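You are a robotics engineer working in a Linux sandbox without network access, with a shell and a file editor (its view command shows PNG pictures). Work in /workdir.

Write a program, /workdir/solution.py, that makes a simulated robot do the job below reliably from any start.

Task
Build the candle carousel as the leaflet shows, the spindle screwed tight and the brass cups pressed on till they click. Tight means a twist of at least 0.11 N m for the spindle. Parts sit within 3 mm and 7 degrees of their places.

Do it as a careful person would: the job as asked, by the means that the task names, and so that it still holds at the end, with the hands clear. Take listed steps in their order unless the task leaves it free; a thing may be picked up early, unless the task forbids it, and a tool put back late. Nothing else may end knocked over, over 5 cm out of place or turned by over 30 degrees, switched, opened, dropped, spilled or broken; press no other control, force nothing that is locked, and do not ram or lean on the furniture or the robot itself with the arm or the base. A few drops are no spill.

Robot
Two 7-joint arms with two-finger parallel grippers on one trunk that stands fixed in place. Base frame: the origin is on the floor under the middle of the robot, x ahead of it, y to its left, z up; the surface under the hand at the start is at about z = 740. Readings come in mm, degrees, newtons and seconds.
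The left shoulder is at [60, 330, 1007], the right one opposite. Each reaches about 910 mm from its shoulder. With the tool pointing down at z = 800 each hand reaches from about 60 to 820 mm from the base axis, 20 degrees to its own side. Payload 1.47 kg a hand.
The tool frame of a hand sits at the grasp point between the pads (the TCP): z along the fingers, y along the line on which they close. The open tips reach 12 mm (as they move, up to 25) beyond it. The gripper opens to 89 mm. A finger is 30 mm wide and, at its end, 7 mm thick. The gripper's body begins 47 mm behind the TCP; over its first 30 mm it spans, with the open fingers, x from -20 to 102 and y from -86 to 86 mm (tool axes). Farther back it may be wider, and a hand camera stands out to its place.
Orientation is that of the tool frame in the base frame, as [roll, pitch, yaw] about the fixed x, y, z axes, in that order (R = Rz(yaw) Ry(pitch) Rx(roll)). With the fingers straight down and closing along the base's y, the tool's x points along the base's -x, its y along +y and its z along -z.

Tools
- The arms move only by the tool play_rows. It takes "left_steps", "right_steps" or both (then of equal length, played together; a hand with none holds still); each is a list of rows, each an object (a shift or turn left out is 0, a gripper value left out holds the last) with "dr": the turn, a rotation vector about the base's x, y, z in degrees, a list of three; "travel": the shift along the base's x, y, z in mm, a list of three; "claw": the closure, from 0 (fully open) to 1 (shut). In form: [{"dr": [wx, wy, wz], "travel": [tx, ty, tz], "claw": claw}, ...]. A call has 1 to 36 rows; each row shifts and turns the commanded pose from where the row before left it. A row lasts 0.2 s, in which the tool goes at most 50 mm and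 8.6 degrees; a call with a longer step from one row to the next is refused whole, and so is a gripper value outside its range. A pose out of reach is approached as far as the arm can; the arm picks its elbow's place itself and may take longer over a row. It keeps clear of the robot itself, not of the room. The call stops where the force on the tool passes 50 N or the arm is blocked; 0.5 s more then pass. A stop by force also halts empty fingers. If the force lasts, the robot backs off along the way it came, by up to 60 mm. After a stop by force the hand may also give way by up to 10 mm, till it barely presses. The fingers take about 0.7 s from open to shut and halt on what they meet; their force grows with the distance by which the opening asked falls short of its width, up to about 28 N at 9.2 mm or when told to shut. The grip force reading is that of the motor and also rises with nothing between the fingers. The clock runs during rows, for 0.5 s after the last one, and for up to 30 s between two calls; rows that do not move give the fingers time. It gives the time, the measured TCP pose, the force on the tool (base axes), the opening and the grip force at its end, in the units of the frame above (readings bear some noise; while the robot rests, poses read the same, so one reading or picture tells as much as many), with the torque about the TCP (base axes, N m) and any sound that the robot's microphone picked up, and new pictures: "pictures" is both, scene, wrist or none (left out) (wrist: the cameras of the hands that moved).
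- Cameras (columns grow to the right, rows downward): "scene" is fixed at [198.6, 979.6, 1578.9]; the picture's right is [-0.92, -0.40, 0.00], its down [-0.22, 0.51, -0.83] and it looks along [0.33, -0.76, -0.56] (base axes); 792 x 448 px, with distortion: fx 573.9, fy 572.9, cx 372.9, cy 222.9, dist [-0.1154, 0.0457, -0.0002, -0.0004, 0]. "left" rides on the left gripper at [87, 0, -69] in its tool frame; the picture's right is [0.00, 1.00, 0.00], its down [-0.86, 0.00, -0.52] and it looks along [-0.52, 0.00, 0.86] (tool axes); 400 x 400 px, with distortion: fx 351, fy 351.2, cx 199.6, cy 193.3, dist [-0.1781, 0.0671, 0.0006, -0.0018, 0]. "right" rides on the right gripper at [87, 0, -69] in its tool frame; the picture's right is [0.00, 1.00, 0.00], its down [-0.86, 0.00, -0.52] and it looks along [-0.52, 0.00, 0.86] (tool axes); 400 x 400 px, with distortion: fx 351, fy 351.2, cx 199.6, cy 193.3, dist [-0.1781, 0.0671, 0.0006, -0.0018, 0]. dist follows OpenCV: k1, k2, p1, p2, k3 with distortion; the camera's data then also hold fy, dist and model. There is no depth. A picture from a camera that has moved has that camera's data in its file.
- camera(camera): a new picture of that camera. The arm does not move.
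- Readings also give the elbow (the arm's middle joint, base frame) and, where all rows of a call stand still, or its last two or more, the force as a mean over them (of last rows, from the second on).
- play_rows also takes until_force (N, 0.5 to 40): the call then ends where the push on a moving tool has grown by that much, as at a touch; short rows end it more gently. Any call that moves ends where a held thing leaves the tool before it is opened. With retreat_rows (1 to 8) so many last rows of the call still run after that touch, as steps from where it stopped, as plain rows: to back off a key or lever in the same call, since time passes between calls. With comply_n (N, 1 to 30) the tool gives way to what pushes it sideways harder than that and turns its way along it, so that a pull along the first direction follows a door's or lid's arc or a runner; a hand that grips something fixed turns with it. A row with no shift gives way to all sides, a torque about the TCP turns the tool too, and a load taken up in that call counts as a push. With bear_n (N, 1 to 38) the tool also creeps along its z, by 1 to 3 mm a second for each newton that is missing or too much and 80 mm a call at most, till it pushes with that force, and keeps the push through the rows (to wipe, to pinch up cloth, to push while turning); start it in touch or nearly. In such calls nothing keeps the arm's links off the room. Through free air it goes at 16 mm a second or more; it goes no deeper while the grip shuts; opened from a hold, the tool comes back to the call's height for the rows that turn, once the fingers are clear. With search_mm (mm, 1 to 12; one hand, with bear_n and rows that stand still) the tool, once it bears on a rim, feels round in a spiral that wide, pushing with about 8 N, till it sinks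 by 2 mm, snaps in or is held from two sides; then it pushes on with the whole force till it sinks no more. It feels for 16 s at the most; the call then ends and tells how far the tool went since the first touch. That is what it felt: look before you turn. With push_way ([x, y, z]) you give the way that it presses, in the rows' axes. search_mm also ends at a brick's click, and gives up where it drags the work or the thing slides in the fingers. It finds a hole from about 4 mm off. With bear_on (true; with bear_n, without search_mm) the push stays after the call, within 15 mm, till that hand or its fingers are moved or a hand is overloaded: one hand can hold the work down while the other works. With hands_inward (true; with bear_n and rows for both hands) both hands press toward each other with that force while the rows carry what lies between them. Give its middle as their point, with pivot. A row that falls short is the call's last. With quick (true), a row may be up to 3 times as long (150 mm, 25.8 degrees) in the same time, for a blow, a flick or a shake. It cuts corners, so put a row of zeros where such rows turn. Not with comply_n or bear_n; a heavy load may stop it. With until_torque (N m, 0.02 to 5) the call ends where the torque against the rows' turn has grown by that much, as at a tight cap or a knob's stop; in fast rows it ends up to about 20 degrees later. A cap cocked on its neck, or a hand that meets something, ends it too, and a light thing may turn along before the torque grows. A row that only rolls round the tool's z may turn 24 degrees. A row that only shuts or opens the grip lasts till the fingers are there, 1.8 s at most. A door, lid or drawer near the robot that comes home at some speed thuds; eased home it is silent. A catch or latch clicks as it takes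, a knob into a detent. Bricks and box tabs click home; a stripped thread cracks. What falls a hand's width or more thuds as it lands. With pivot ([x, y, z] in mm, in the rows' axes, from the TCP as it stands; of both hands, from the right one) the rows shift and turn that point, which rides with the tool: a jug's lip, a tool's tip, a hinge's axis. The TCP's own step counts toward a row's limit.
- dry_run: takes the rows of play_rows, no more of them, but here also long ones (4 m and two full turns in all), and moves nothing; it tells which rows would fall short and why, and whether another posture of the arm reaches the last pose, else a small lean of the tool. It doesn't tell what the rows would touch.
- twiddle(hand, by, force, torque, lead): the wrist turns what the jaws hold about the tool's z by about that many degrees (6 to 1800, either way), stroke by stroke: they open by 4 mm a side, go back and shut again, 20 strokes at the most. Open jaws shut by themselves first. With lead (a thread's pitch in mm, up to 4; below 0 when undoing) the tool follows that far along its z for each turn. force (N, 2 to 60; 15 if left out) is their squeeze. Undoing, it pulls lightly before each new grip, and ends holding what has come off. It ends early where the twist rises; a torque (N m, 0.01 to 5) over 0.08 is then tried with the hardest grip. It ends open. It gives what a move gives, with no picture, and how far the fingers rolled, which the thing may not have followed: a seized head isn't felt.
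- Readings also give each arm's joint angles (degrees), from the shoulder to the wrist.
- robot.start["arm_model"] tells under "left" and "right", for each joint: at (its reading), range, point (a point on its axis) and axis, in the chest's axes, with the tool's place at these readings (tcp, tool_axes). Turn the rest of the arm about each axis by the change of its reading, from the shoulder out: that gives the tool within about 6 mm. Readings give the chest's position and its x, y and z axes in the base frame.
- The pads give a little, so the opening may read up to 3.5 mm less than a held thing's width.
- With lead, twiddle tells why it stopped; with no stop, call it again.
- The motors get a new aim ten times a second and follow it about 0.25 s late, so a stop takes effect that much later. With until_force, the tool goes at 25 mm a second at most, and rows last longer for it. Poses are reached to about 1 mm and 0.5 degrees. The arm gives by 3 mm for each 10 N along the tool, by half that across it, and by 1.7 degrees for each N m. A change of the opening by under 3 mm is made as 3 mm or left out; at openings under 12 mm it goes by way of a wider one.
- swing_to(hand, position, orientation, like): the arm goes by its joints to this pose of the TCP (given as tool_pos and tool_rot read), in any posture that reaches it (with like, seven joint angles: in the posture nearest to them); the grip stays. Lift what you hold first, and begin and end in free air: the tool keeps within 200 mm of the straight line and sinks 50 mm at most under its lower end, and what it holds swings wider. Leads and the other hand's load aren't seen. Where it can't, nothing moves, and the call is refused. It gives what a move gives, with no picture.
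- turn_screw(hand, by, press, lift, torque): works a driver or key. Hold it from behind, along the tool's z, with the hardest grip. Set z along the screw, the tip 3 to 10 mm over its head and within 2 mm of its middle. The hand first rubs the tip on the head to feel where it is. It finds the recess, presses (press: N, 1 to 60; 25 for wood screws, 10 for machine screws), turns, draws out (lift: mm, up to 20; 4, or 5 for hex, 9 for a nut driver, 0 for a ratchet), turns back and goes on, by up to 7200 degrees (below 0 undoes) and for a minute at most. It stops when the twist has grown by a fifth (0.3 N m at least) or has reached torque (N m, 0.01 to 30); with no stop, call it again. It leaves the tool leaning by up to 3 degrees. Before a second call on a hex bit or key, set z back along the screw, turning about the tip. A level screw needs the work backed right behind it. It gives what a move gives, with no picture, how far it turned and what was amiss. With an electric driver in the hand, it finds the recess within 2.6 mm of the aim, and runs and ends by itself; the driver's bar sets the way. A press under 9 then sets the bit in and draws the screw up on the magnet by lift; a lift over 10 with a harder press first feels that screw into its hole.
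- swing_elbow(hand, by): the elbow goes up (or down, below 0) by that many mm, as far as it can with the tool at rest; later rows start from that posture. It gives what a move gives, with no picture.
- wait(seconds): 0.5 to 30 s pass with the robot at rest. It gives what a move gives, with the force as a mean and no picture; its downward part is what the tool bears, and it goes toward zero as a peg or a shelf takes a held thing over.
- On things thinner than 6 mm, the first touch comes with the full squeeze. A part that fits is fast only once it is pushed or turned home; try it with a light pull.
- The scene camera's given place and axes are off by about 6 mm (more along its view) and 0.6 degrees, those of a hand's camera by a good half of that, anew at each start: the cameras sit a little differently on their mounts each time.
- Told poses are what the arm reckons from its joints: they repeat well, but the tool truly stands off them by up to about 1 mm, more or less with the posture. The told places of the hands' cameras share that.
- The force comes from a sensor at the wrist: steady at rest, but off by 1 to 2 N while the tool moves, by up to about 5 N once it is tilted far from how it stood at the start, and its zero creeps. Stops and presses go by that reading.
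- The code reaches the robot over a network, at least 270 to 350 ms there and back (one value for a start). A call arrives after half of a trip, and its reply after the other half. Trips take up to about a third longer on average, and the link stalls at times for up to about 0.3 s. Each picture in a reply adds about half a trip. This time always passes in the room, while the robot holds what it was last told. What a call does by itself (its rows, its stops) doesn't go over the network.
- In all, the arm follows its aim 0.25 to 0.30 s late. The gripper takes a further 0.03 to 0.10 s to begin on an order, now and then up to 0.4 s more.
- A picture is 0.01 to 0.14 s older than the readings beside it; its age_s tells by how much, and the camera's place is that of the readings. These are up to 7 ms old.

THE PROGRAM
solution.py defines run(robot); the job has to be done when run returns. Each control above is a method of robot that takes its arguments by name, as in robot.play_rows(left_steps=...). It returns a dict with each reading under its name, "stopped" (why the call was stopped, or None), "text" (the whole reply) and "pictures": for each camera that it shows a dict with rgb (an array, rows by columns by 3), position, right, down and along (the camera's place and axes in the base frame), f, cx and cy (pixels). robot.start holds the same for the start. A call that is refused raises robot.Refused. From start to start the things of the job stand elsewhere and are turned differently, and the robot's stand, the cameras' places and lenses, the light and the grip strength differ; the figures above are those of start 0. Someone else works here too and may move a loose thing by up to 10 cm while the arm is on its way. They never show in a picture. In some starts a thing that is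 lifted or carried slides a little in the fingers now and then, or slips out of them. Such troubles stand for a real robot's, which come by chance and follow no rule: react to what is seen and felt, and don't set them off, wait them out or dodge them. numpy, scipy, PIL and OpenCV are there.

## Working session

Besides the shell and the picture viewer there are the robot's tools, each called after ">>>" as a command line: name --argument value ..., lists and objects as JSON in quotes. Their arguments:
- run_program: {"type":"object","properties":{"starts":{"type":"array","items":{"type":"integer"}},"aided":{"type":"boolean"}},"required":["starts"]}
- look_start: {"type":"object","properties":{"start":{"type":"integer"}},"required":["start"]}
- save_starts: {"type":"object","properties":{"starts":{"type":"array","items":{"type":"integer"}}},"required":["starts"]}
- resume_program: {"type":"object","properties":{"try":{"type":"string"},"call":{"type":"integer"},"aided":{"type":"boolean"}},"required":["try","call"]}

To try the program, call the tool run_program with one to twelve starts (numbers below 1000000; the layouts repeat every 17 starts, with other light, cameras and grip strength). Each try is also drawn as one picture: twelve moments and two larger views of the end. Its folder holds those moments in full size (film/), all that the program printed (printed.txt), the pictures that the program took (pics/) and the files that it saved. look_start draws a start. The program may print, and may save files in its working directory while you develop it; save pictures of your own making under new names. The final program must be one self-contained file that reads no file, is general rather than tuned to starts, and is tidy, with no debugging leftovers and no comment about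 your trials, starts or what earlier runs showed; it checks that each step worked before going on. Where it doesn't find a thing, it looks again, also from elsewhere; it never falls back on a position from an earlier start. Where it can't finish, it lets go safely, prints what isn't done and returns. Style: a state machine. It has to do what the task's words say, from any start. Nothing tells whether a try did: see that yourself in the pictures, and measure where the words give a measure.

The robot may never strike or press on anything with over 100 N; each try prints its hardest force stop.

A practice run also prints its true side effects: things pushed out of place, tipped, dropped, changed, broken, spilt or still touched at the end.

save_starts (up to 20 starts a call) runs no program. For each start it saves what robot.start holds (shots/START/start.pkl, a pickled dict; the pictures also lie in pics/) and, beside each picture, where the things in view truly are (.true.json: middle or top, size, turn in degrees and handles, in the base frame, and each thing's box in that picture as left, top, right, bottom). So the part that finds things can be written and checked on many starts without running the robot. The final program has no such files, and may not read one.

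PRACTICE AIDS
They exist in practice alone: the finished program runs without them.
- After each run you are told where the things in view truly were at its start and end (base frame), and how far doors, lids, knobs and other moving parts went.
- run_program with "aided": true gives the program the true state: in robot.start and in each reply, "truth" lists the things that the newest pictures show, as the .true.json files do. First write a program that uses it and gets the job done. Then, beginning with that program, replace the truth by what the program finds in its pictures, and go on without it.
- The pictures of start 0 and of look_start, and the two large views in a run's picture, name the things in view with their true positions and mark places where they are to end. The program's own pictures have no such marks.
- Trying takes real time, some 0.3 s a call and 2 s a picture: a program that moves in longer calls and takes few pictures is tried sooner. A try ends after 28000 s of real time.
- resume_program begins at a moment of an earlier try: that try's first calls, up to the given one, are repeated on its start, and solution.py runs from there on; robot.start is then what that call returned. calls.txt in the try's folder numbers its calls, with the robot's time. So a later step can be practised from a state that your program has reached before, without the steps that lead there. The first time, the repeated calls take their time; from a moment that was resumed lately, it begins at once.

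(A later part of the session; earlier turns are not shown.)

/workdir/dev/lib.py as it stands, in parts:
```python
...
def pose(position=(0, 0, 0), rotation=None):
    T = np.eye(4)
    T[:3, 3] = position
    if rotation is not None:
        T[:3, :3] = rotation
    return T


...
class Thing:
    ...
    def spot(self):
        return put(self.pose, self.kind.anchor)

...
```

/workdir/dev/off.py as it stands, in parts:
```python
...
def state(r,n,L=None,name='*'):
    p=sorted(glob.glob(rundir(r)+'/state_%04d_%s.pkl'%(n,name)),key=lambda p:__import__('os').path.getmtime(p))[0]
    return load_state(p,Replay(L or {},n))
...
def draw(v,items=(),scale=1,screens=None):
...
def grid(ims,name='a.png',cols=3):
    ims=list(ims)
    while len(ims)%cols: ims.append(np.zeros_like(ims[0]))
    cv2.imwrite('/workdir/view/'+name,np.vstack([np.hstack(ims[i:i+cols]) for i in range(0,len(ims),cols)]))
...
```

>>> run_program --starts '[4,5,6,7,8,9,10,11]' --aided true

```text
start 4: the program ran to its end; ended at 1869 s after 932 calls; force stops 0; side effects: none; picture: runs/019_start4/film.png
truly, at the start (base frame, mm): carousel base middle [474.0, 55.0, 756.0], turned -179.0 degrees; beeswax candle middle [610.0, 295.0, 777.0], turned -90.0 degrees; beeswax candle middle [610.0, 245.0, 777.0], turned -90.0 degrees; beeswax candle middle [610.0, 195.0, 777.0], turned -90.0 degrees; rotor hub middle [398.0, -203.0, 772.0], turned -104.0 degrees; rotor vane middle [497.0, -108.0, 750.0], turned -145.0 degrees; rotor vane middle [702.0, -42.0, 750.0], turned 18.0 degrees; rotor vane middle [548.0, -209.0, 750.0], turned -5.0 degrees; rotor vane middle [586.0, -356.0, 750.0], turned 112.0 degrees; rotor vane middle [679.0, -288.0, 750.0], turned 54.0 degrees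; rotor vane middle [816.0, -217.0, 750.0], turned -106.0 degrees; candle cup middle [539.0, 415.0, 752.0], turned -125.0 degrees; candle cup middle [647.0, 92.0, 752.0], turned 108.0 degrees; candle cup middle [787.0, 353.0, 752.0], turned -54.0 degrees; spindle middle [711.0, 226.0, 754.0], turned 58.0 degrees; wick pin middle [691.0, 441.0, 823.0], turned -90.0 degrees
truly, at the end (base frame, mm): carousel base middle [389.0, 106.0, 756.0], turned -63.0 degrees; beeswax candle middle [343.0, 135.0, 804.0], turned 134.0 degrees; beeswax candle middle [387.0, 51.0, 804.0], turned -55.0 degrees; beeswax candle middle [438.0, 130.0, 804.0], turned 169.0 degrees; rotor hub middle [390.0, 106.0, 962.0], turned -75.0 degrees; rotor vane middle [439.0, 154.0, 978.0], turned 45.0 degrees; rotor vane middle [407.0, 39.0, 978.0], turned -75.0 degrees; rotor vane middle [323.0, 124.0, 978.0], turned 165.0 degrees; rotor vane middle [372.0, 173.0, 978.0], turned 105.0 degrees; rotor vane middle [456.0, 87.0, 978.0], turned -15.0 degrees; rotor vane middle [340.0, 57.0, 978.0], turned -136.0 degrees; candle cup middle [438.0, 131.0, 774.0], turned 22.0 degrees; candle cup middle [387.0, 51.0, 774.0], turned -161.0 degrees; candle cup middle [343.0, 135.0, 774.0], turned -145.0 degrees; spindle middle [389.0, 106.0, 857.0], turned -150.0 degrees; spacer middle [500.0, 505.0, 750.0], turned -90.0 degrees
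hand_over: the vane has slipped out of the fingers
The carousel is built.

start 5: the program ran to its end; ended at 1730 s after 873 calls; force stops 0; side effects: none; picture: runs/019_start5/film.png
truly, at the start (base frame, mm): carousel base middle [399.0, -34.0, 756.0], turned 15.0 degrees; beeswax candle middle [610.0, 295.0, 777.0], turned -90.0 degrees; beeswax candle middle [610.0, 245.0, 777.0], turned -90.0 degrees; beeswax candle middle [610.0, 195.0, 777.0], turned -90.0 degrees; rotor hub middle [439.0, -241.0, 772.0], turned 65.0 degrees; rotor vane middle [725.0, -37.0, 750.0], turned -17.0 degrees; rotor vane middle [810.0, -304.0, 750.0], turned -63.0 degrees; rotor vane middle [568.0, -4.0, 750.0], turned -161.0 degrees; rotor vane middle [698.0, -220.0, 767.0], turned -180.0 degrees; rotor vane middle [698.0, -270.0, 767.0], turned -180.0 degrees; rotor vane middle [608.0, -374.0, 750.0], turned -99.0 degrees; candle cup middle [657.0, 184.0, 752.0], turned 9.0 degrees; candle cup middle [313.0, 275.0, 752.0], turned 132.0 degrees; candle cup middle [733.0, 135.0, 752.0], turned 133.0 degrees; spindle middle [610.0, 379.0, 754.0], turned 124.0 degrees; wick pin middle [691.0, 441.0, 823.0], turned -90.0 degrees
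truly, at the end (base frame, mm): carousel base middle [383.0, 122.0, 756.0], turned 152.0 degrees; beeswax candle middle [355.0, 168.0, 804.0], turned 74.0 degrees; beeswax candle middle [358.0, 73.0, 804.0], turned -30.0 degrees; beeswax candle middle [439.0, 124.0, 804.0], turned 52.0 degrees; rotor hub middle [383.0, 121.0, 962.0], turned 2.0 degrees; rotor vane middle [725.0, -37.0, 750.0], turned -17.0 degrees; rotor vane middle [313.0, 118.0, 975.0], turned -178.0 degrees; rotor vane middle [350.0, 60.0, 975.0], turned -118.0 degrees; rotor vane middle [346.0, 179.0, 978.0], turned 122.0 degrees; rotor vane middle [451.0, 123.0, 981.0], turned 2.0 degrees; rotor vane middle [418.0, 62.0, 977.0], turned -58.0 degrees; candle cup middle [438.0, 124.0, 774.0], turned 4.0 degrees; candle cup middle [358.0, 73.0, 774.0], turned 85.0 degrees; candle cup middle [354.0, 168.0, 774.0], turned 75.0 degrees; spindle middle [383.0, 122.0, 857.0], turned -119.0 degrees; spacer middle [500.0, 505.0, 750.0], turned -90.0 degrees
no grasp for a vane as it lies
no grasp for a vane as it lies
no grasp for a vane as it lies
no grasp for a vane as it lies
no grasp for a vane as it lies
no grasp for a vane as it lies
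no grasp for a vane as it lies
no grasp for a vane as it lies
no grasp for a vane as it lies
no grasp for a vane as it lies
no grasp for a vane as it lies
no grasp for a vane as it lies
no grasp for a vane as it lies
no grasp for a vane as it lies
no grasp for a vane as it lies
no grasp for a vane as it lies
Not done: 1 vane(s) not mounted

start 6: the program ran to its end; ended at 1655 s after 832 calls; force stops 0; side effects: none; picture: runs/019_start6/film.png
truly, at the start (base frame, mm): carousel base middle [502.0, -72.0, 756.0], turned 75.0 degrees; beeswax candle middle [610.0, 195.0, 777.0], turned -90.0 degrees; beeswax candle middle [610.0, 145.0, 777.0], turned -90.0 degrees; beeswax candle middle [610.0, 95.0, 777.0], turned -90.0 degrees; rotor hub middle [557.0, -278.0, 772.0], turned -169.0 degrees; rotor vane middle [698.0, -170.0, 767.0], turned -180.0 degrees; rotor vane middle [686.0, -99.0, 750.0], turned 141.0 degrees; rotor vane middle [710.0, -292.0, 759.0], turned -46.0 degrees; rotor vane middle [443.0, -286.0, 750.0], turned 102.0 degrees; rotor vane middle [921.0, -285.0, 750.0], turned 58.0 degrees; rotor vane middle [740.0, -515.0, 750.0], turned -90.0 degrees; candle cup middle [693.0, 199.0, 752.0], turned 30.0 degrees; candle cup middle [624.0, 287.0, 752.0], turned 173.0 degrees; candle cup middle [694.0, 56.0, 752.0], turned -33.0 degrees; spindle middle [484.0, 201.0, 754.0], turned 45.0 degrees; wick pin middle [691.0, 341.0, 823.0], turned -90.0 degrees
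truly, at the end (base frame, mm): carousel base middle [414.0, -11.0, 756.0], turned -102.0 degrees; beeswax candle middle [468.0, -23.0, 804.0], turned 22.0 degrees; rotor hub middle [414.0, -11.0, 962.0], turned -112.0 degrees; rotor vane middle [372.0, 43.0, 977.0], turned 127.0 degrees; rotor vane middle [482.0, -2.0, 979.0], turned 8.0 degrees; rotor vane middle [710.0, -292.0, 759.0], turned -46.0 degrees; rotor vane middle [388.0, -75.0, 977.0], turned -112.0 degrees; rotor vane middle [921.0, -285.0, 750.0], turned 58.0 degrees; rotor vane middle [346.0, -20.0, 977.0], turned -173.0 degrees; candle cup middle [468.0, -23.0, 774.0], turned -85.0 degrees; spacer middle [500.0, 405.0, 750.0], turned -90.0 degrees; spacer middle [500.0, 475.0, 750.0], turned -90.0 degrees; thumb nut middle [580.0, 405.0, 748.0], turned 90.0 degrees; thumb nut middle [580.0, 475.0, 748.0], turned 90.0 degrees; wick pin middle [691.0, 419.0, 823.0], turned -90.0 degrees; wick pin middle [691.0, 458.0, 823.0], turned -90.0 degrees
no grasp for a vane as it lies
no grasp for a vane as it lies
no grasp for a vane as it lies
no grasp for a vane as it lies
no grasp for a vane as it lies
no grasp for a vane as it lies
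no grasp for a vane as it lies
no grasp for a vane as it lies
no grasp for a vane as it lies
no grasp for a vane as it lies
no grasp for a vane as it lies
no grasp for a vane as it lies
no grasp for a vane as it lies
no grasp for a vane as it lies
Not done: 2 vane(s) not mounted

start 7: the program ran to its end; ended at 296 s after 132 calls; force stops 0; side effects: none; picture: runs/019_start7/film.png
truly, at the start (base frame, mm): carousel base middle [657.0, -4.0, 756.0], turned -90.0 degrees; beeswax candle middle [660.0, 245.0, 777.0], turned -90.0 degrees; beeswax candle middle [660.0, 195.0, 777.0], turned -90.0 degrees; beeswax candle middle [660.0, 145.0, 777.0], turned -90.0 degrees; rotor hub middle [459.0, -190.0, 772.0], turned -6.0 degrees; rotor vane middle [810.0, -74.0, 750.0], turned -91.0 degrees; rotor vane middle [748.0, -170.0, 767.0], turned -180.0 degrees; rotor vane middle [830.0, -343.0, 750.0], turned -99.0 degrees; rotor vane middle [690.0, -453.0, 750.0], turned 133.0 degrees; rotor vane middle [730.0, -346.0, 750.0], turned 72.0 degrees; rotor vane middle [648.0, -249.0, 750.0], turned 51.0 degrees; candle cup middle [494.0, 70.0, 752.0], turned 72.0 degrees; candle cup middle [403.0, 259.0, 752.0], turned -82.0 degrees; candle cup middle [761.0, 123.0, 752.0], turned 57.0 degrees; spindle middle [699.0, 213.0, 754.0], turned -94.0 degrees; pouring plate middle [555.0, 750.0, 758.0], turned -90.0 degrees
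truly, at the end (base frame, mm): carousel base middle [387.0, -30.0, 756.0], turned -70.0 degrees; beeswax candle middle [660.0, 245.0, 777.0], turned -90.0 degrees; beeswax candle middle [660.0, 195.0, 777.0], turned -90.0 degrees; beeswax candle middle [660.0, 145.0, 777.0], turned -90.0 degrees; rotor hub middle [459.0, -190.0, 772.0], turned -6.0 degrees; rotor vane middle [810.0, -74.0, 750.0], turned -91.0 degrees; rotor vane middle [748.0, -170.0, 767.0], turned -180.0 degrees; rotor vane middle [830.0, -343.0, 750.0], turned -99.0 degrees; rotor vane middle [690.0, -453.0, 750.0], turned 133.0 degrees; rotor vane middle [730.0, -346.0, 750.0], turned 72.0 degrees; rotor vane middle [648.0, -249.0, 750.0], turned 51.0 degrees; candle cup middle [494.0, 70.0, 752.0], turned 72.0 degrees; candle cup middle [761.0, 123.0, 752.0], turned 57.0 degrees; spindle middle [699.0, 213.0, 754.0], turned -94.0 degrees; spacer middle [550.0, 455.0, 750.0], turned -90.0 degrees; spacer middle [550.0, 525.0, 750.0], turned -90.0 degrees
no grasp for a spindle as it lies
no grasp for a spindle as it lies
no grasp for a spindle as it lies
no grasp for a spindle as it lies
no grasp for a spindle as it lies
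no grasp for a spindle as it lies
no grasp for a spindle as it lies
no grasp for a spindle as it lies
no grasp for a spindle as it lies
Not done: 3 candle(s) not mounted, 1 hub(s) not mounted, 6 vane(s) not mounted, 1 spindle(s) not mounted, 3 cup(s) not mounted, spindle not tight

start 8: the program ran to its end; ended at 1983 s after 966 calls; force stops 0; side effects: none; picture: runs/019_start8/film.png
truly, at the start (base frame, mm): carousel base middle [576.0, -54.0, 756.0], turned -92.0 degrees; beeswax candle middle [610.0, 195.0, 777.0], turned -90.0 degrees; beeswax candle middle [610.0, 145.0, 777.0], turned -90.0 degrees; beeswax candle middle [610.0, 95.0, 777.0], turned -90.0 degrees; rotor hub middle [355.0, -282.0, 772.0], turned 139.0 degrees; rotor vane middle [698.0, -170.0, 767.0], turned -180.0 degrees; rotor vane middle [408.0, -108.0, 750.0], turned -156.0 degrees; rotor vane middle [542.0, -425.0, 750.0], turned -44.0 degrees; rotor vane middle [807.0, -403.0, 750.0], turned -67.0 degrees; rotor vane middle [698.0, -370.0, 767.0], turned -180.0 degrees; rotor vane middle [633.0, -478.0, 750.0], turned -103.0 degrees; candle cup middle [736.0, -39.0, 752.0], turned 178.0 degrees; candle cup middle [532.0, 269.0, 752.0], turned -124.0 degrees; candle cup middle [337.0, 89.0, 752.0], turned 75.0 degrees; spindle middle [717.0, 183.0, 754.0], turned -49.0 degrees; carousel leaflet middle [888.0, -16.0, 873.0], turned -90.0 degrees
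truly, at the end (base frame, mm): carousel base middle [471.0, 102.0, 756.0], turned -126.0 degrees; beeswax candle middle [420.0, 80.0, 804.0], turned 3.0 degrees; beeswax candle middle [516.0, 70.0, 804.0], turned 146.0 degrees; beeswax candle middle [477.0, 157.0, 804.0], turned -168.0 degrees; rotor hub middle [471.0, 102.0, 962.0], turned -74.0 degrees; rotor vane middle [452.0, 169.0, 978.0], turned 106.0 degrees; rotor vane middle [538.0, 86.0, 978.0], turned -14.0 degrees; rotor vane middle [519.0, 152.0, 978.0], turned 46.0 degrees; rotor vane middle [404.0, 119.0, 978.0], turned 166.0 degrees; rotor vane middle [424.0, 52.0, 978.0], turned -134.0 degrees; rotor vane middle [491.0, 36.0, 978.0], turned -74.0 degrees; candle cup middle [516.0, 70.0, 774.0], turned -23.0 degrees; candle cup middle [476.0, 157.0, 774.0], turned 122.0 degrees; candle cup middle [421.0, 80.0, 774.0], turned -1.0 degrees; spindle middle [471.0, 102.0, 857.0], turned 72.0 degrees; spacer middle [500.0, 405.0, 750.0], turned -90.0 degrees
pick: the vane has slipped out of the fingers
The carousel is built.

start 9: the program ran to its end; ended at 1788 s after 913 calls; force stops 0; side effects: none; picture: runs/019_start9/film.png
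truly, at the start (base frame, mm): carousel base middle [617.0, -44.0, 756.0], turned -78.0 degrees; beeswax candle middle [610.0, 245.0, 777.0], turned -90.0 degrees; beeswax candle middle [610.0, 195.0, 777.0], turned -90.0 degrees; beeswax candle middle [610.0, 145.0, 777.0], turned -90.0 degrees; rotor hub middle [410.0, -197.0, 772.0], turned -7.0 degrees; rotor vane middle [701.0, 198.0, 750.0], turned 17.0 degrees; rotor vane middle [782.0, -228.0, 765.0], turned 149.0 degrees; rotor vane middle [620.0, -199.0, 750.0], turned 135.0 degrees; rotor vane middle [604.0, -331.0, 750.0], turned -34.0 degrees; rotor vane middle [851.0, -325.0, 750.0], turned -96.0 degrees; rotor vane middle [573.0, -428.0, 750.0], turned 126.0 degrees; candle cup middle [531.0, -190.0, 752.0], turned -85.0 degrees; candle cup middle [448.0, -18.0, 752.0], turned 168.0 degrees; candle cup middle [479.0, 181.0, 752.0], turned -159.0 degrees; spindle middle [546.0, 344.0, 754.0], turned -162.0 degrees; wick pin middle [691.0, 391.0, 823.0], turned -90.0 degrees
truly, at the end (base frame, mm): carousel base middle [377.0, 100.0, 756.0], turned -117.0 degrees; beeswax candle middle [330.0, 71.0, 804.0], turned -37.0 degrees; beeswax candle middle [374.0, 156.0, 804.0], turned 147.0 degrees; beeswax candle middle [426.0, 76.0, 804.0], turned 24.0 degrees; rotor hub middle [376.0, 101.0, 962.0], turned 21.0 degrees; rotor vane middle [429.0, 58.0, 981.0], turned -39.0 degrees; rotor vane middle [439.0, 126.0, 980.0], turned 21.0 degrees; rotor vane middle [386.0, 169.0, 976.0], turned 81.0 degrees; rotor vane middle [311.0, 77.0, 975.0], turned -159.0 degrees; rotor vane middle [322.0, 145.0, 974.0], turned 141.0 degrees; rotor vane middle [364.0, 33.0, 979.0], turned -99.0 degrees; candle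 cup middle [374.0, 155.0, 774.0], turned 117.0 degrees; candle cup middle [331.0, 70.0, 774.0], turned 179.0 degrees; candle cup middle [426.0, 76.0, 774.0], turned 161.0 degrees; spindle middle [377.0, 100.0, 857.0], turned -123.0 degrees; spacer middle [500.0, 455.0, 750.0], turned -90.0 degrees
aim: the hub doesn't show below the vane
The carousel is built.

start 10: the program ran to its end; ended at 1685 s after 883 calls; force stops 0; side effects: none; picture: runs/019_start10/film.png
truly, at the start (base frame, mm): carousel base middle [574.0, -137.0, 756.0], turned 169.0 degrees; beeswax candle middle [660.0, 195.0, 777.0], turned -90.0 degrees; beeswax candle middle [660.0, 145.0, 777.0], turned -90.0 degrees; beeswax candle middle [660.0, 95.0, 777.0], turned -90.0 degrees; rotor hub middle [457.0, -336.0, 772.0], turned -172.0 degrees; rotor vane middle [748.0, -170.0, 767.0], turned -180.0 degrees; rotor vane middle [748.0, -220.0, 767.0], turned -180.0 degrees; rotor vane middle [656.0, -543.0, 750.0], turned -38.0 degrees; rotor vane middle [712.0, -295.0, 750.0], turned 9.0 degrees; rotor vane middle [594.0, -402.0, 750.0], turned -126.0 degrees; rotor vane middle [718.0, -447.0, 750.0], turned -93.0 degrees; candle cup middle [756.0, -74.0, 752.0], turned -74.0 degrees; candle cup middle [569.0, 14.0, 752.0], turned 176.0 degrees; candle cup middle [762.0, 9.0, 752.0], turned 123.0 degrees; spindle middle [522.0, 279.0, 754.0], turned 113.0 degrees
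truly, at the end (base frame, mm): carousel base middle [398.0, -20.0, 756.0], turned 166.0 degrees; beeswax candle middle [452.0, -5.0, 804.0], turned 140.0 degrees; beeswax candle middle [384.0, -73.0, 804.0], turned -55.0 degrees; beeswax candle middle [359.0, 18.0, 804.0], turned -70.0 degrees; rotor hub middle [397.0, -19.0, 962.0], turned -142.0 degrees; rotor vane middle [406.0, -88.0, 979.0], turned -82.0 degrees; rotor vane middle [333.0, 7.0, 974.0], turned 158.0 degrees; rotor vane middle [342.0, -62.0, 976.0], turned -142.0 degrees; rotor vane middle [451.0, 23.0, 980.0], turned 38.0 degrees; rotor vane middle [388.0, 49.0, 976.0], turned 98.0 degrees; rotor vane middle [461.0, -45.0, 981.0], turned -22.0 degrees; candle cup middle [359.0, 19.0, 774.0], turned -139.0 degrees; candle cup middle [385.0, -73.0, 774.0], turned -159.0 degrees; candle cup middle [451.0, -5.0, 774.0], turned 29.0 degrees; spindle middle [398.0, -20.0, 857.0], turned 113.0 degrees; spacer middle [550.0, 405.0, 750.0], turned -90.0 degrees
locate: no camera gets a view of the place
The carousel is built.

start 11: the program ran to its end; ended at 1584 s after 811 calls; force stops 0; side effects: none; picture: runs/019_start11/film.png
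truly, at the start (base frame, mm): carousel base middle [574.0, -35.0, 756.0], turned 0.0 degrees; beeswax candle middle [610.0, 245.0, 777.0], turned -90.0 degrees; beeswax candle middle [610.0, 195.0, 777.0], turned -90.0 degrees; beeswax candle middle [610.0, 145.0, 777.0], turned -90.0 degrees; rotor hub middle [526.0, -361.0, 772.0], turned 135.0 degrees; rotor vane middle [454.0, -205.0, 750.0], turned -153.0 degrees; rotor vane middle [698.0, -170.0, 767.0], turned -180.0 degrees; rotor vane middle [715.0, -230.0, 758.0], turned -23.0 degrees; rotor vane middle [694.0, -400.0, 750.0], turned 58.0 degrees; rotor vane middle [698.0, -320.0, 767.0], turned -180.0 degrees; rotor vane middle [592.0, -226.0, 750.0], turned 16.0 degrees; candle cup middle [721.0, 126.0, 752.0], turned -105.0 degrees; candle cup middle [382.0, 36.0, 752.0], turned 71.0 degrees; candle cup middle [687.0, 305.0, 752.0], turned 136.0 degrees; spindle middle [544.0, 251.0, 754.0], turned -86.0 degrees; wick pin middle [691.0, 391.0, 823.0], turned -90.0 degrees
truly, at the end (base frame, mm): carousel base middle [513.0, 37.0, 756.0], turned -158.0 degrees; beeswax candle middle [547.0, 80.0, 804.0], turned 169.0 degrees; beeswax candle middle [533.0, -15.0, 804.0], turned -22.0 degrees; beeswax candle middle [458.0, 45.0, 804.0], turned -105.0 degrees; rotor hub middle [512.0, 36.0, 962.0], turned -174.0 degrees; rotor vane middle [539.0, 99.0, 981.0], turned 66.0 degrees; rotor vane middle [552.0, -20.0, 977.0], turned -54.0 degrees; rotor vane middle [715.0, -230.0, 758.0], turned -23.0 degrees; rotor vane middle [694.0, -400.0, 750.0], turned 58.0 degrees; rotor vane middle [483.0, -27.0, 974.0], turned -115.0 degrees; rotor vane middle [443.0, 29.0, 975.0], turned -174.0 degrees;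 candle cup middle [547.0, 80.0, 774.0], turned -157.0 degrees; candle cup middle [458.0, 45.0, 774.0], turned -32.0 degrees; candle cup middle [533.0, -14.0, 774.0], turned -167.0 degrees; spindle middle [513.0, 37.0, 857.0], turned -52.0 degrees; spacer middle [500.0, 455.0, 750.0], turned -90.0 degrees
no grasp for a vane as it lies
no grasp for a vane as it lies
no grasp for a vane as it lies
no grasp for a vane as it lies
no grasp for a vane as it lies
no grasp for a vane as it lies
no grasp for a vane as it lies
no grasp for a vane as it lies
no grasp for a vane as it lies
no grasp for a vane as it lies
no grasp for a vane as it lies
no grasp for a vane as it lies
no grasp for a vane as it lies
Not done: 2 vane(s) not mounted
```

```bash
cd /workdir/dev; python3 sm.py 19:4 19:5 19:6 19:7 | cut -c1-260; grep -h leant /workdir/runs/019*/dbg.txt | cut -c1-250
```

```text
##### 019_start4 call,t,real,cpu ('928', '1862', '1664', '237')
orient0 survey0 calibrate21 cal0.85 1492 
 base:L47 P52 (l g1 c9.61) b I70 
 spindle:L75 P80 (l g0 c25.8) b H91 b A115 .. M131 t5.58 CS137 screw_in144 tighten159 tws 0.01 (0.32 0.33) I174 
 cup:L181 P186 (l g5 c10.6) b A198 . M208 t0.51 <snap> 
 cup:L219 P229 (l g5 c9.65) b A243 .. M260 t1.08 <snap> 
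 cup:L271 P279 (l g5 c22.0) b A298 .. M316 t4.38 {318 play_rows None (the left tool went since the first touch: [0.6, 0.2, -0.5])} S1.08 <snap> 
 candle:L328 P343 (l g5 c6.47) b A357 .. M374 t-1.04 
 candle:L380 P388 (l g5 c6.97) b A402 . M413 t-0.81 
 candle:L419 P426 (r g7 c17.5) b rf A444 . M455 t-0.12 
 hub:L461 P468 (l g1 c4.67) b A482 . M494 t0.29 
 vane:L500 P505 (r g28 c25.3) b H513 rf !!Trouble: the vane has slipped out of the fingers!! R I515 
 vane:L520 P526 (r g138 c57.5) b H538 b A561 . b A569 .. M584 t0.13 
 vane:L590 P596 (r g30 c27.7) b H604 b A627 .. M645 t-1.07 
 vane:L651 P656 (r g29 c27.8) b H666 rf b A693 .. M711 t-0.90 
 vane:L717 P724 (r g13 c45.4) b H735 b A756 .. M774 t-0.36 CS780 
 vane:L785 P789 (r g29 c27.0) b H799 b A829 .. M845 t-0.67 
 vane:L851 P857 (r g82 c31.5) b H866 b A892 .. M910 t-1.32 CS916 I922
##### 019_start5 call,t,real,cpu ('871', '1723', '1523', '211')
orient0 survey0 calibrate22 cal0.86 1527 
 base:L49 P54 (l g0 c11.3) b I69 
 spindle:L74 P79 (l g2 c26.1) b H88 b A108 ... M132 t5.19 CS138 screw_in145 tighten167 tws 0.00 (0.30 0.31) I179 
 cup:L186 P191 (l g7 c10.1) b A207 .. M230 t1.36 <snap> 
 cup:L244 P259 (l g5 c13.8) b A273 . M283 t1.27 <snap> 
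 cup:L294 P301 (l g9 c16.4) b A316 . M328 t1.36 <snap> 
 candle:L341 P348 (l g5 c6.60) b A360 .. M377 t-0.33 
 candle:L383 P390 (l g5 c6.98) b A404 . M415 t-0.52 
 candle:L421 P429 (l g9 c12.2) b A445 .. M461 t0.33 
 hub:L467 P472 (r g3 c5.56) b A484 .. M502 t0.98 
 vane:L510 P517 (l g64 c30.8) b H529 b A550 .. M568 t0.07 
 vane:L574 P582 
 vane:L582 P587 (r g0 c21.8) b A601 .. M618 t-0.98 
 vane:L624 P632 
 vane:L632 P637 (r g0 c21.6) b A649 .. M666 t-0.71 
 vane:L672 P680 
 vane:L680 P684 (r g64 c30.7) b H694 b A719 .. M738 t-0.52 
 vane:L744 P751 
 vane:L751 P756 (r g29 c30.8) b H767 b A790 .. M803 t-0.38 
 vane:L809 P816 
 vane:L816 P821 
 vane:L821 P826 
 vane:L826 P831 
 vane:L831 P836 
 vane:L836 P841 
 vane:L841 P846 
 vane:L846 P851 
 vane:L851 P856 
 vane:L856 P861 
 vane:L861 P866 
 vane:L866 P871
##### 019_start6 call,t,real,cpu ('830', '1650', '1460', '201')
orient0 survey0 calibrate20 cal0.90 1588 
 base:L51 P56 (r g1 c10.2) b I70 
 spindle:L75 P81 (l g0 c22.0) b H89 b A112 .. M131 t5.38 CS139 screw_in145 tighten170 tw14 0.13 0.33 0.41) I186 
 cup:L193 P198 (l g5 c11.5) b A212 .. M231 t1.32 <snap> 
 cup:L246 P254 (l g5 c11.3) b A267 . M278 t1.32 <snap> 
 cup:L294 P301 (l g5 c10.8) b A317 .. M335 t2.65 <snap> 
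 candle:L348 P357 (l g5 c7.97) b A373 . M384 t-0.20 
 candle:L390 P400 (l g2 c8.29) b A414 .. M431 t-0.31 
 candle:L437 P443 (l g5 c8.96) b A454 . M471 t-0.45 
 hub:L477 P487 (r g3 c6.14) b A500 . M513 t0.37 
 vane:L519 P526 (r g28 c25.0) b H534 b A554 . b A560 .. M578 t-0.68 
 vane:L584 P592 (l g30 c30.3) b H605 b A626 .. M644 t-0.90 
 vane:L650 P657 (r g3 c21.4) b A669 .. M686 t-0.86 
 vane:L692 P700 
 vane:L700 P706 
 vane:L706 P711 (r g74 c32.1) b H723 b A748 .. M763 t-0.53 
 vane:L769 P775 
 vane:L775 P780 
 vane:L780 P785 
 vane:L785 P790 
 vane:L790 P795 
 vane:L795 P800 
 vane:L800 P805 
 vane:L805 P810 
 vane:L810 P815 
 vane:L815 P820 
 vane:L820 P825 
 vane:L825 P830
##### 019_start7 call,t,real,cpu ('126', '282', '343', '78')
orient0 survey0 calibrate21 cal0.86 1454 
 base:L52 P58 (r g0 c14.0) b I75 
 spindle:L80 P86 
 spindle:L86 P91 
 spindle:L91 P96 
 spindle:L96 P101 
 spindle:L101 P106 
 spindle:L106 P111 
 spindle:L111 P116 
 spindle:L116 P121 
 spindle:L121 P126 
 spindle:L126
```

```bash
cd /workdir/dev; python3 sm.py 19:8 19:9 19:10 19:11 | cut -c1-260 | grep -v '^ cup\|^ candle' 
```

```text
##### 019_start8 call,t,real,cpu ('962', '1979', '1740', '252')
orient0 survey0 calibrate20 cal0.82 1421 
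 base:L47 P52 (l g1 c24.7) b I68 
 spindle:L73 P79 (l g0 c27.1) b H92 b A116 . M129 t5.16 CS136 screw_in148 tighten169 tw16 0.13 0.32 0.34) I188 
 hub:L483 P489 (r g3 c8.28) b A504 .. M520 t0.11 
 vane:L526 P534 (r g29 c25.1) b H543 rf b A566 . b A572 .. M589 t-0.73 
 vane:L595 P600 (r g0 c21.6) rf !!Trouble: the vane has slipped out of the fingers!! R I611 CS620 
 vane:L625 P633 (r g2 c26.2) b A646 .. M662 t15.0 {664 play_rows None (the right tool went since the first touch: [0.9, -5.1, -2.6])} S-2.22 
 vane:L670 P678 (r g0 c21.4) b A689 .. M706 t-1.23 
 vane:L712 P720 (r g78 c29.8) b H730 rf b A753 .. M772 t-0.42 
 vane:L778 P784 (r g54 c32.7) b H795 b A816 .. M835 t-0.58 CS841 
 vane:L849 P856 (r g29 c29.1) b H864 b A890 .. M909 t14.2 {911 play_rows stopped in row 2 (left hand): it sank and bears again, or is held from two sides; the co} S-1.16 I916 CS921 CS927 CS935 CS942 CS946 CS950 CS954 CS958
##### 019_start9 call,t,real,cpu ('908', '1776', '1632', '220')
orient0 survey0 calibrate21 cal0.87 1497 
 base:L49 P54 (l g0 c16.0) b I72 
 spindle:L77 P82 (l g1 c25.8) b H90 b A117 . M129 t5.21 CS136 screw_in142 tighten157 tws 0.03 (0.34 0.33) I172 
 hub:L464 P471 (r g1 c3.78) b A484 .. M502 t0.82 
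 vane:L510 P516 (l g69 c32.6) b H528 b A553 .. M571 t-0.68 
 vane:L577 P585 (r g28 c27.9) b H596 b A619 .. M638 t-0.71 
 vane:L644 P649 (r g29 c27.9) b H657 b A684 .. M702 t-0.74 
 vane:L708 P715 (r g97 c33.2) b H723 b A744 .. M762 t0.13 
 vane:L768 P773 (r g28 c26.2) b H785 b A808 .. M826 t-1.04 
 vane:L832 P837 (r g28 c29.3) b H847 rf b A868 !!Trouble: the hub doesn't show below the vane!! R I873 b A882 .. M900 t15.7 {902 play_rows None (the left tool went since the first touch: [1.5, -4.6, -2.2])} S-2.01
##### 019_start10 call,t,real,cpu ('882', '1682', '1488', '208')
orient0 survey0 calibrate19 cal0.84 1465 
 base:L48 P54 (r g1 c10.2) b I67 
 spindle:L72 P78 (l g0 c25.3) b H87 b A107 .. M125 t5.09 CS132 screw_in140 tighten160 tws 0.00 (0.32 0.38) I175 
 hub:L474 P479 (r g1 c1.51) b A490 .. M508 t0.46 
 vane:L514 P520 (r g5 c21.6) b A532 . b A537 .. M554 t-1.23 
 vane:L560 P566 (r g0 c19.6) b A578 .. M593 t2.67 
 vane:L601 P610 (r g78 c32.6) b H620 b A639 .. M657 t-1.17 
 vane:L663 P669 (r g74 c29.0) b H680 b A703 .. M722 t-0.27 
 vane:L728 P736 (r g28 c27.7) b H745 b A771 .. M789 t-0.85 
 vane:L795 P802 (r g14 c54.5) b H813 b A836 .. M854 t-1.25 I860 CS867 CS871 CS875
##### 019_start11 call,t,real,cpu ('809', '1579', '1439', '202')
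orient0 survey0 calibrate21 cal0.86 1530 
 base:L48 P53 (r g0 c18.7) b I66 
 spindle:L72 P78 (l g1 c23.5) b H86 b A112 .. M131 t5.55 CS138 screw_in144 tighten163 tws 0.01 (0.31 0.26) I175 
 hub:L478 P484 (r g1 c3.95) b A495 . M505 t0.50 
 vane:L511 P519 (r g28 c28.3) b H529 b A561 .. M579 t-0.55 
 vane:L585 P590 (r g0 c22.5) b A603 .. M621 t-1.33 
 vane:L627 P638 (r g28 c27.0) b H647 b A668 .. M687 t-1.54 
 vane:L693 P699 
 vane:L699 P704 (r g0 c21.2) b A717 ... M742 t15.4 {744 play_rows None (the right tool went since the first touch: [0.0, 0.3, -0.2])} S-0.01 
 vane:L749 P759 
 vane:L759 P764 
 vane:L764 P768 
 vane:L768 P773 
 vane:L773 P777 
 vane:L777 P782 
 vane:L782 P786 
 vane:L786 P791 
 vane:L791 P795 
 vane:L795 P800 
 vane:L800 P804 
 vane:L804 P809
```

```bash
cd /workdir/dev; cat > t7.py <<'P'
from off import *
cases=[((19,5),816),((19,6),775),((19,6),780),((19,7),86),((19,11),759),((19,11),764),((18,1),946),((18,3),957)]
ims=[]
for r,n in cases:
    job,st=state(r,n,name='pick'); t=job.thing
    print(r,n,t.kind.name,t.spot.round(1),t.pose[:3,:3].round(2).tolist(),'room',job.cell.room.pose[:3,3].round())
    for v in job.views[:2]:
        im=draw(v,[(t.kind.solids,t.pose)]); cv2.putText(im,'%s %d'%(r,n),(5,15),0,0.5,(255,255,255)); ims.append(im)
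grid(ims,'a.png',4)
P
python3 t7.py
```

```text
(19, 5) 816 vane [746.3 -30.8 753.1] [[0.94, 0.16, 0.29], [-0.29, -0.06, 0.96], [0.17, -0.98, -0.01]] room [609. 246. 740.]
(19, 6) 775 vane [ 729.5 -298.8  769.3] [[0.69, 0.53, 0.49], [-0.72, 0.44, 0.54], [0.07, -0.73, 0.68]] room [610. 145. 740.]
(19, 6) 780 vane [ 920.8 -262.3  754.1] [[0.52, 0.07, -0.85], [0.84, 0.15, 0.53], [0.17, -0.99, 0.02]] room [610. 145. 740.]
(19, 7) 86 spindle [699.8 233.1 754.2] [[-0.03, 1.0, -0.07], [0.02, -0.07, -1.0], [-1.0, -0.03, -0.02]] room [661. 195. 740.]
(19, 11) 759 vane [ 735.5 -228.8  767.4] [[0.92, 0.31, 0.26], [-0.4, 0.69, 0.6], [0.0, -0.65, 0.76]] room [610. 195. 740.]
(19, 11) 764 vane [ 693.4 -376.5  753.3] [[0.52, 0.08, -0.85], [0.84, 0.14, 0.53], [0.16, -0.99, 0.01]] room [610. 195. 740.]
(18, 1) 946 vane [ 685.7 -221.1  751.1] [[-0.46, -0.59, -0.66], [-0.87, 0.14, 0.48], [-0.19, 0.8, -0.58]] room [610. 245. 740.]
(18, 3) 957 vane [778.5 -72.2 753.5] [[-0.04, -0.0, 1.0], [-0.98, -0.17, -0.04], [0.17, -0.99, 0.01]] room [611. 243. 740.]
```

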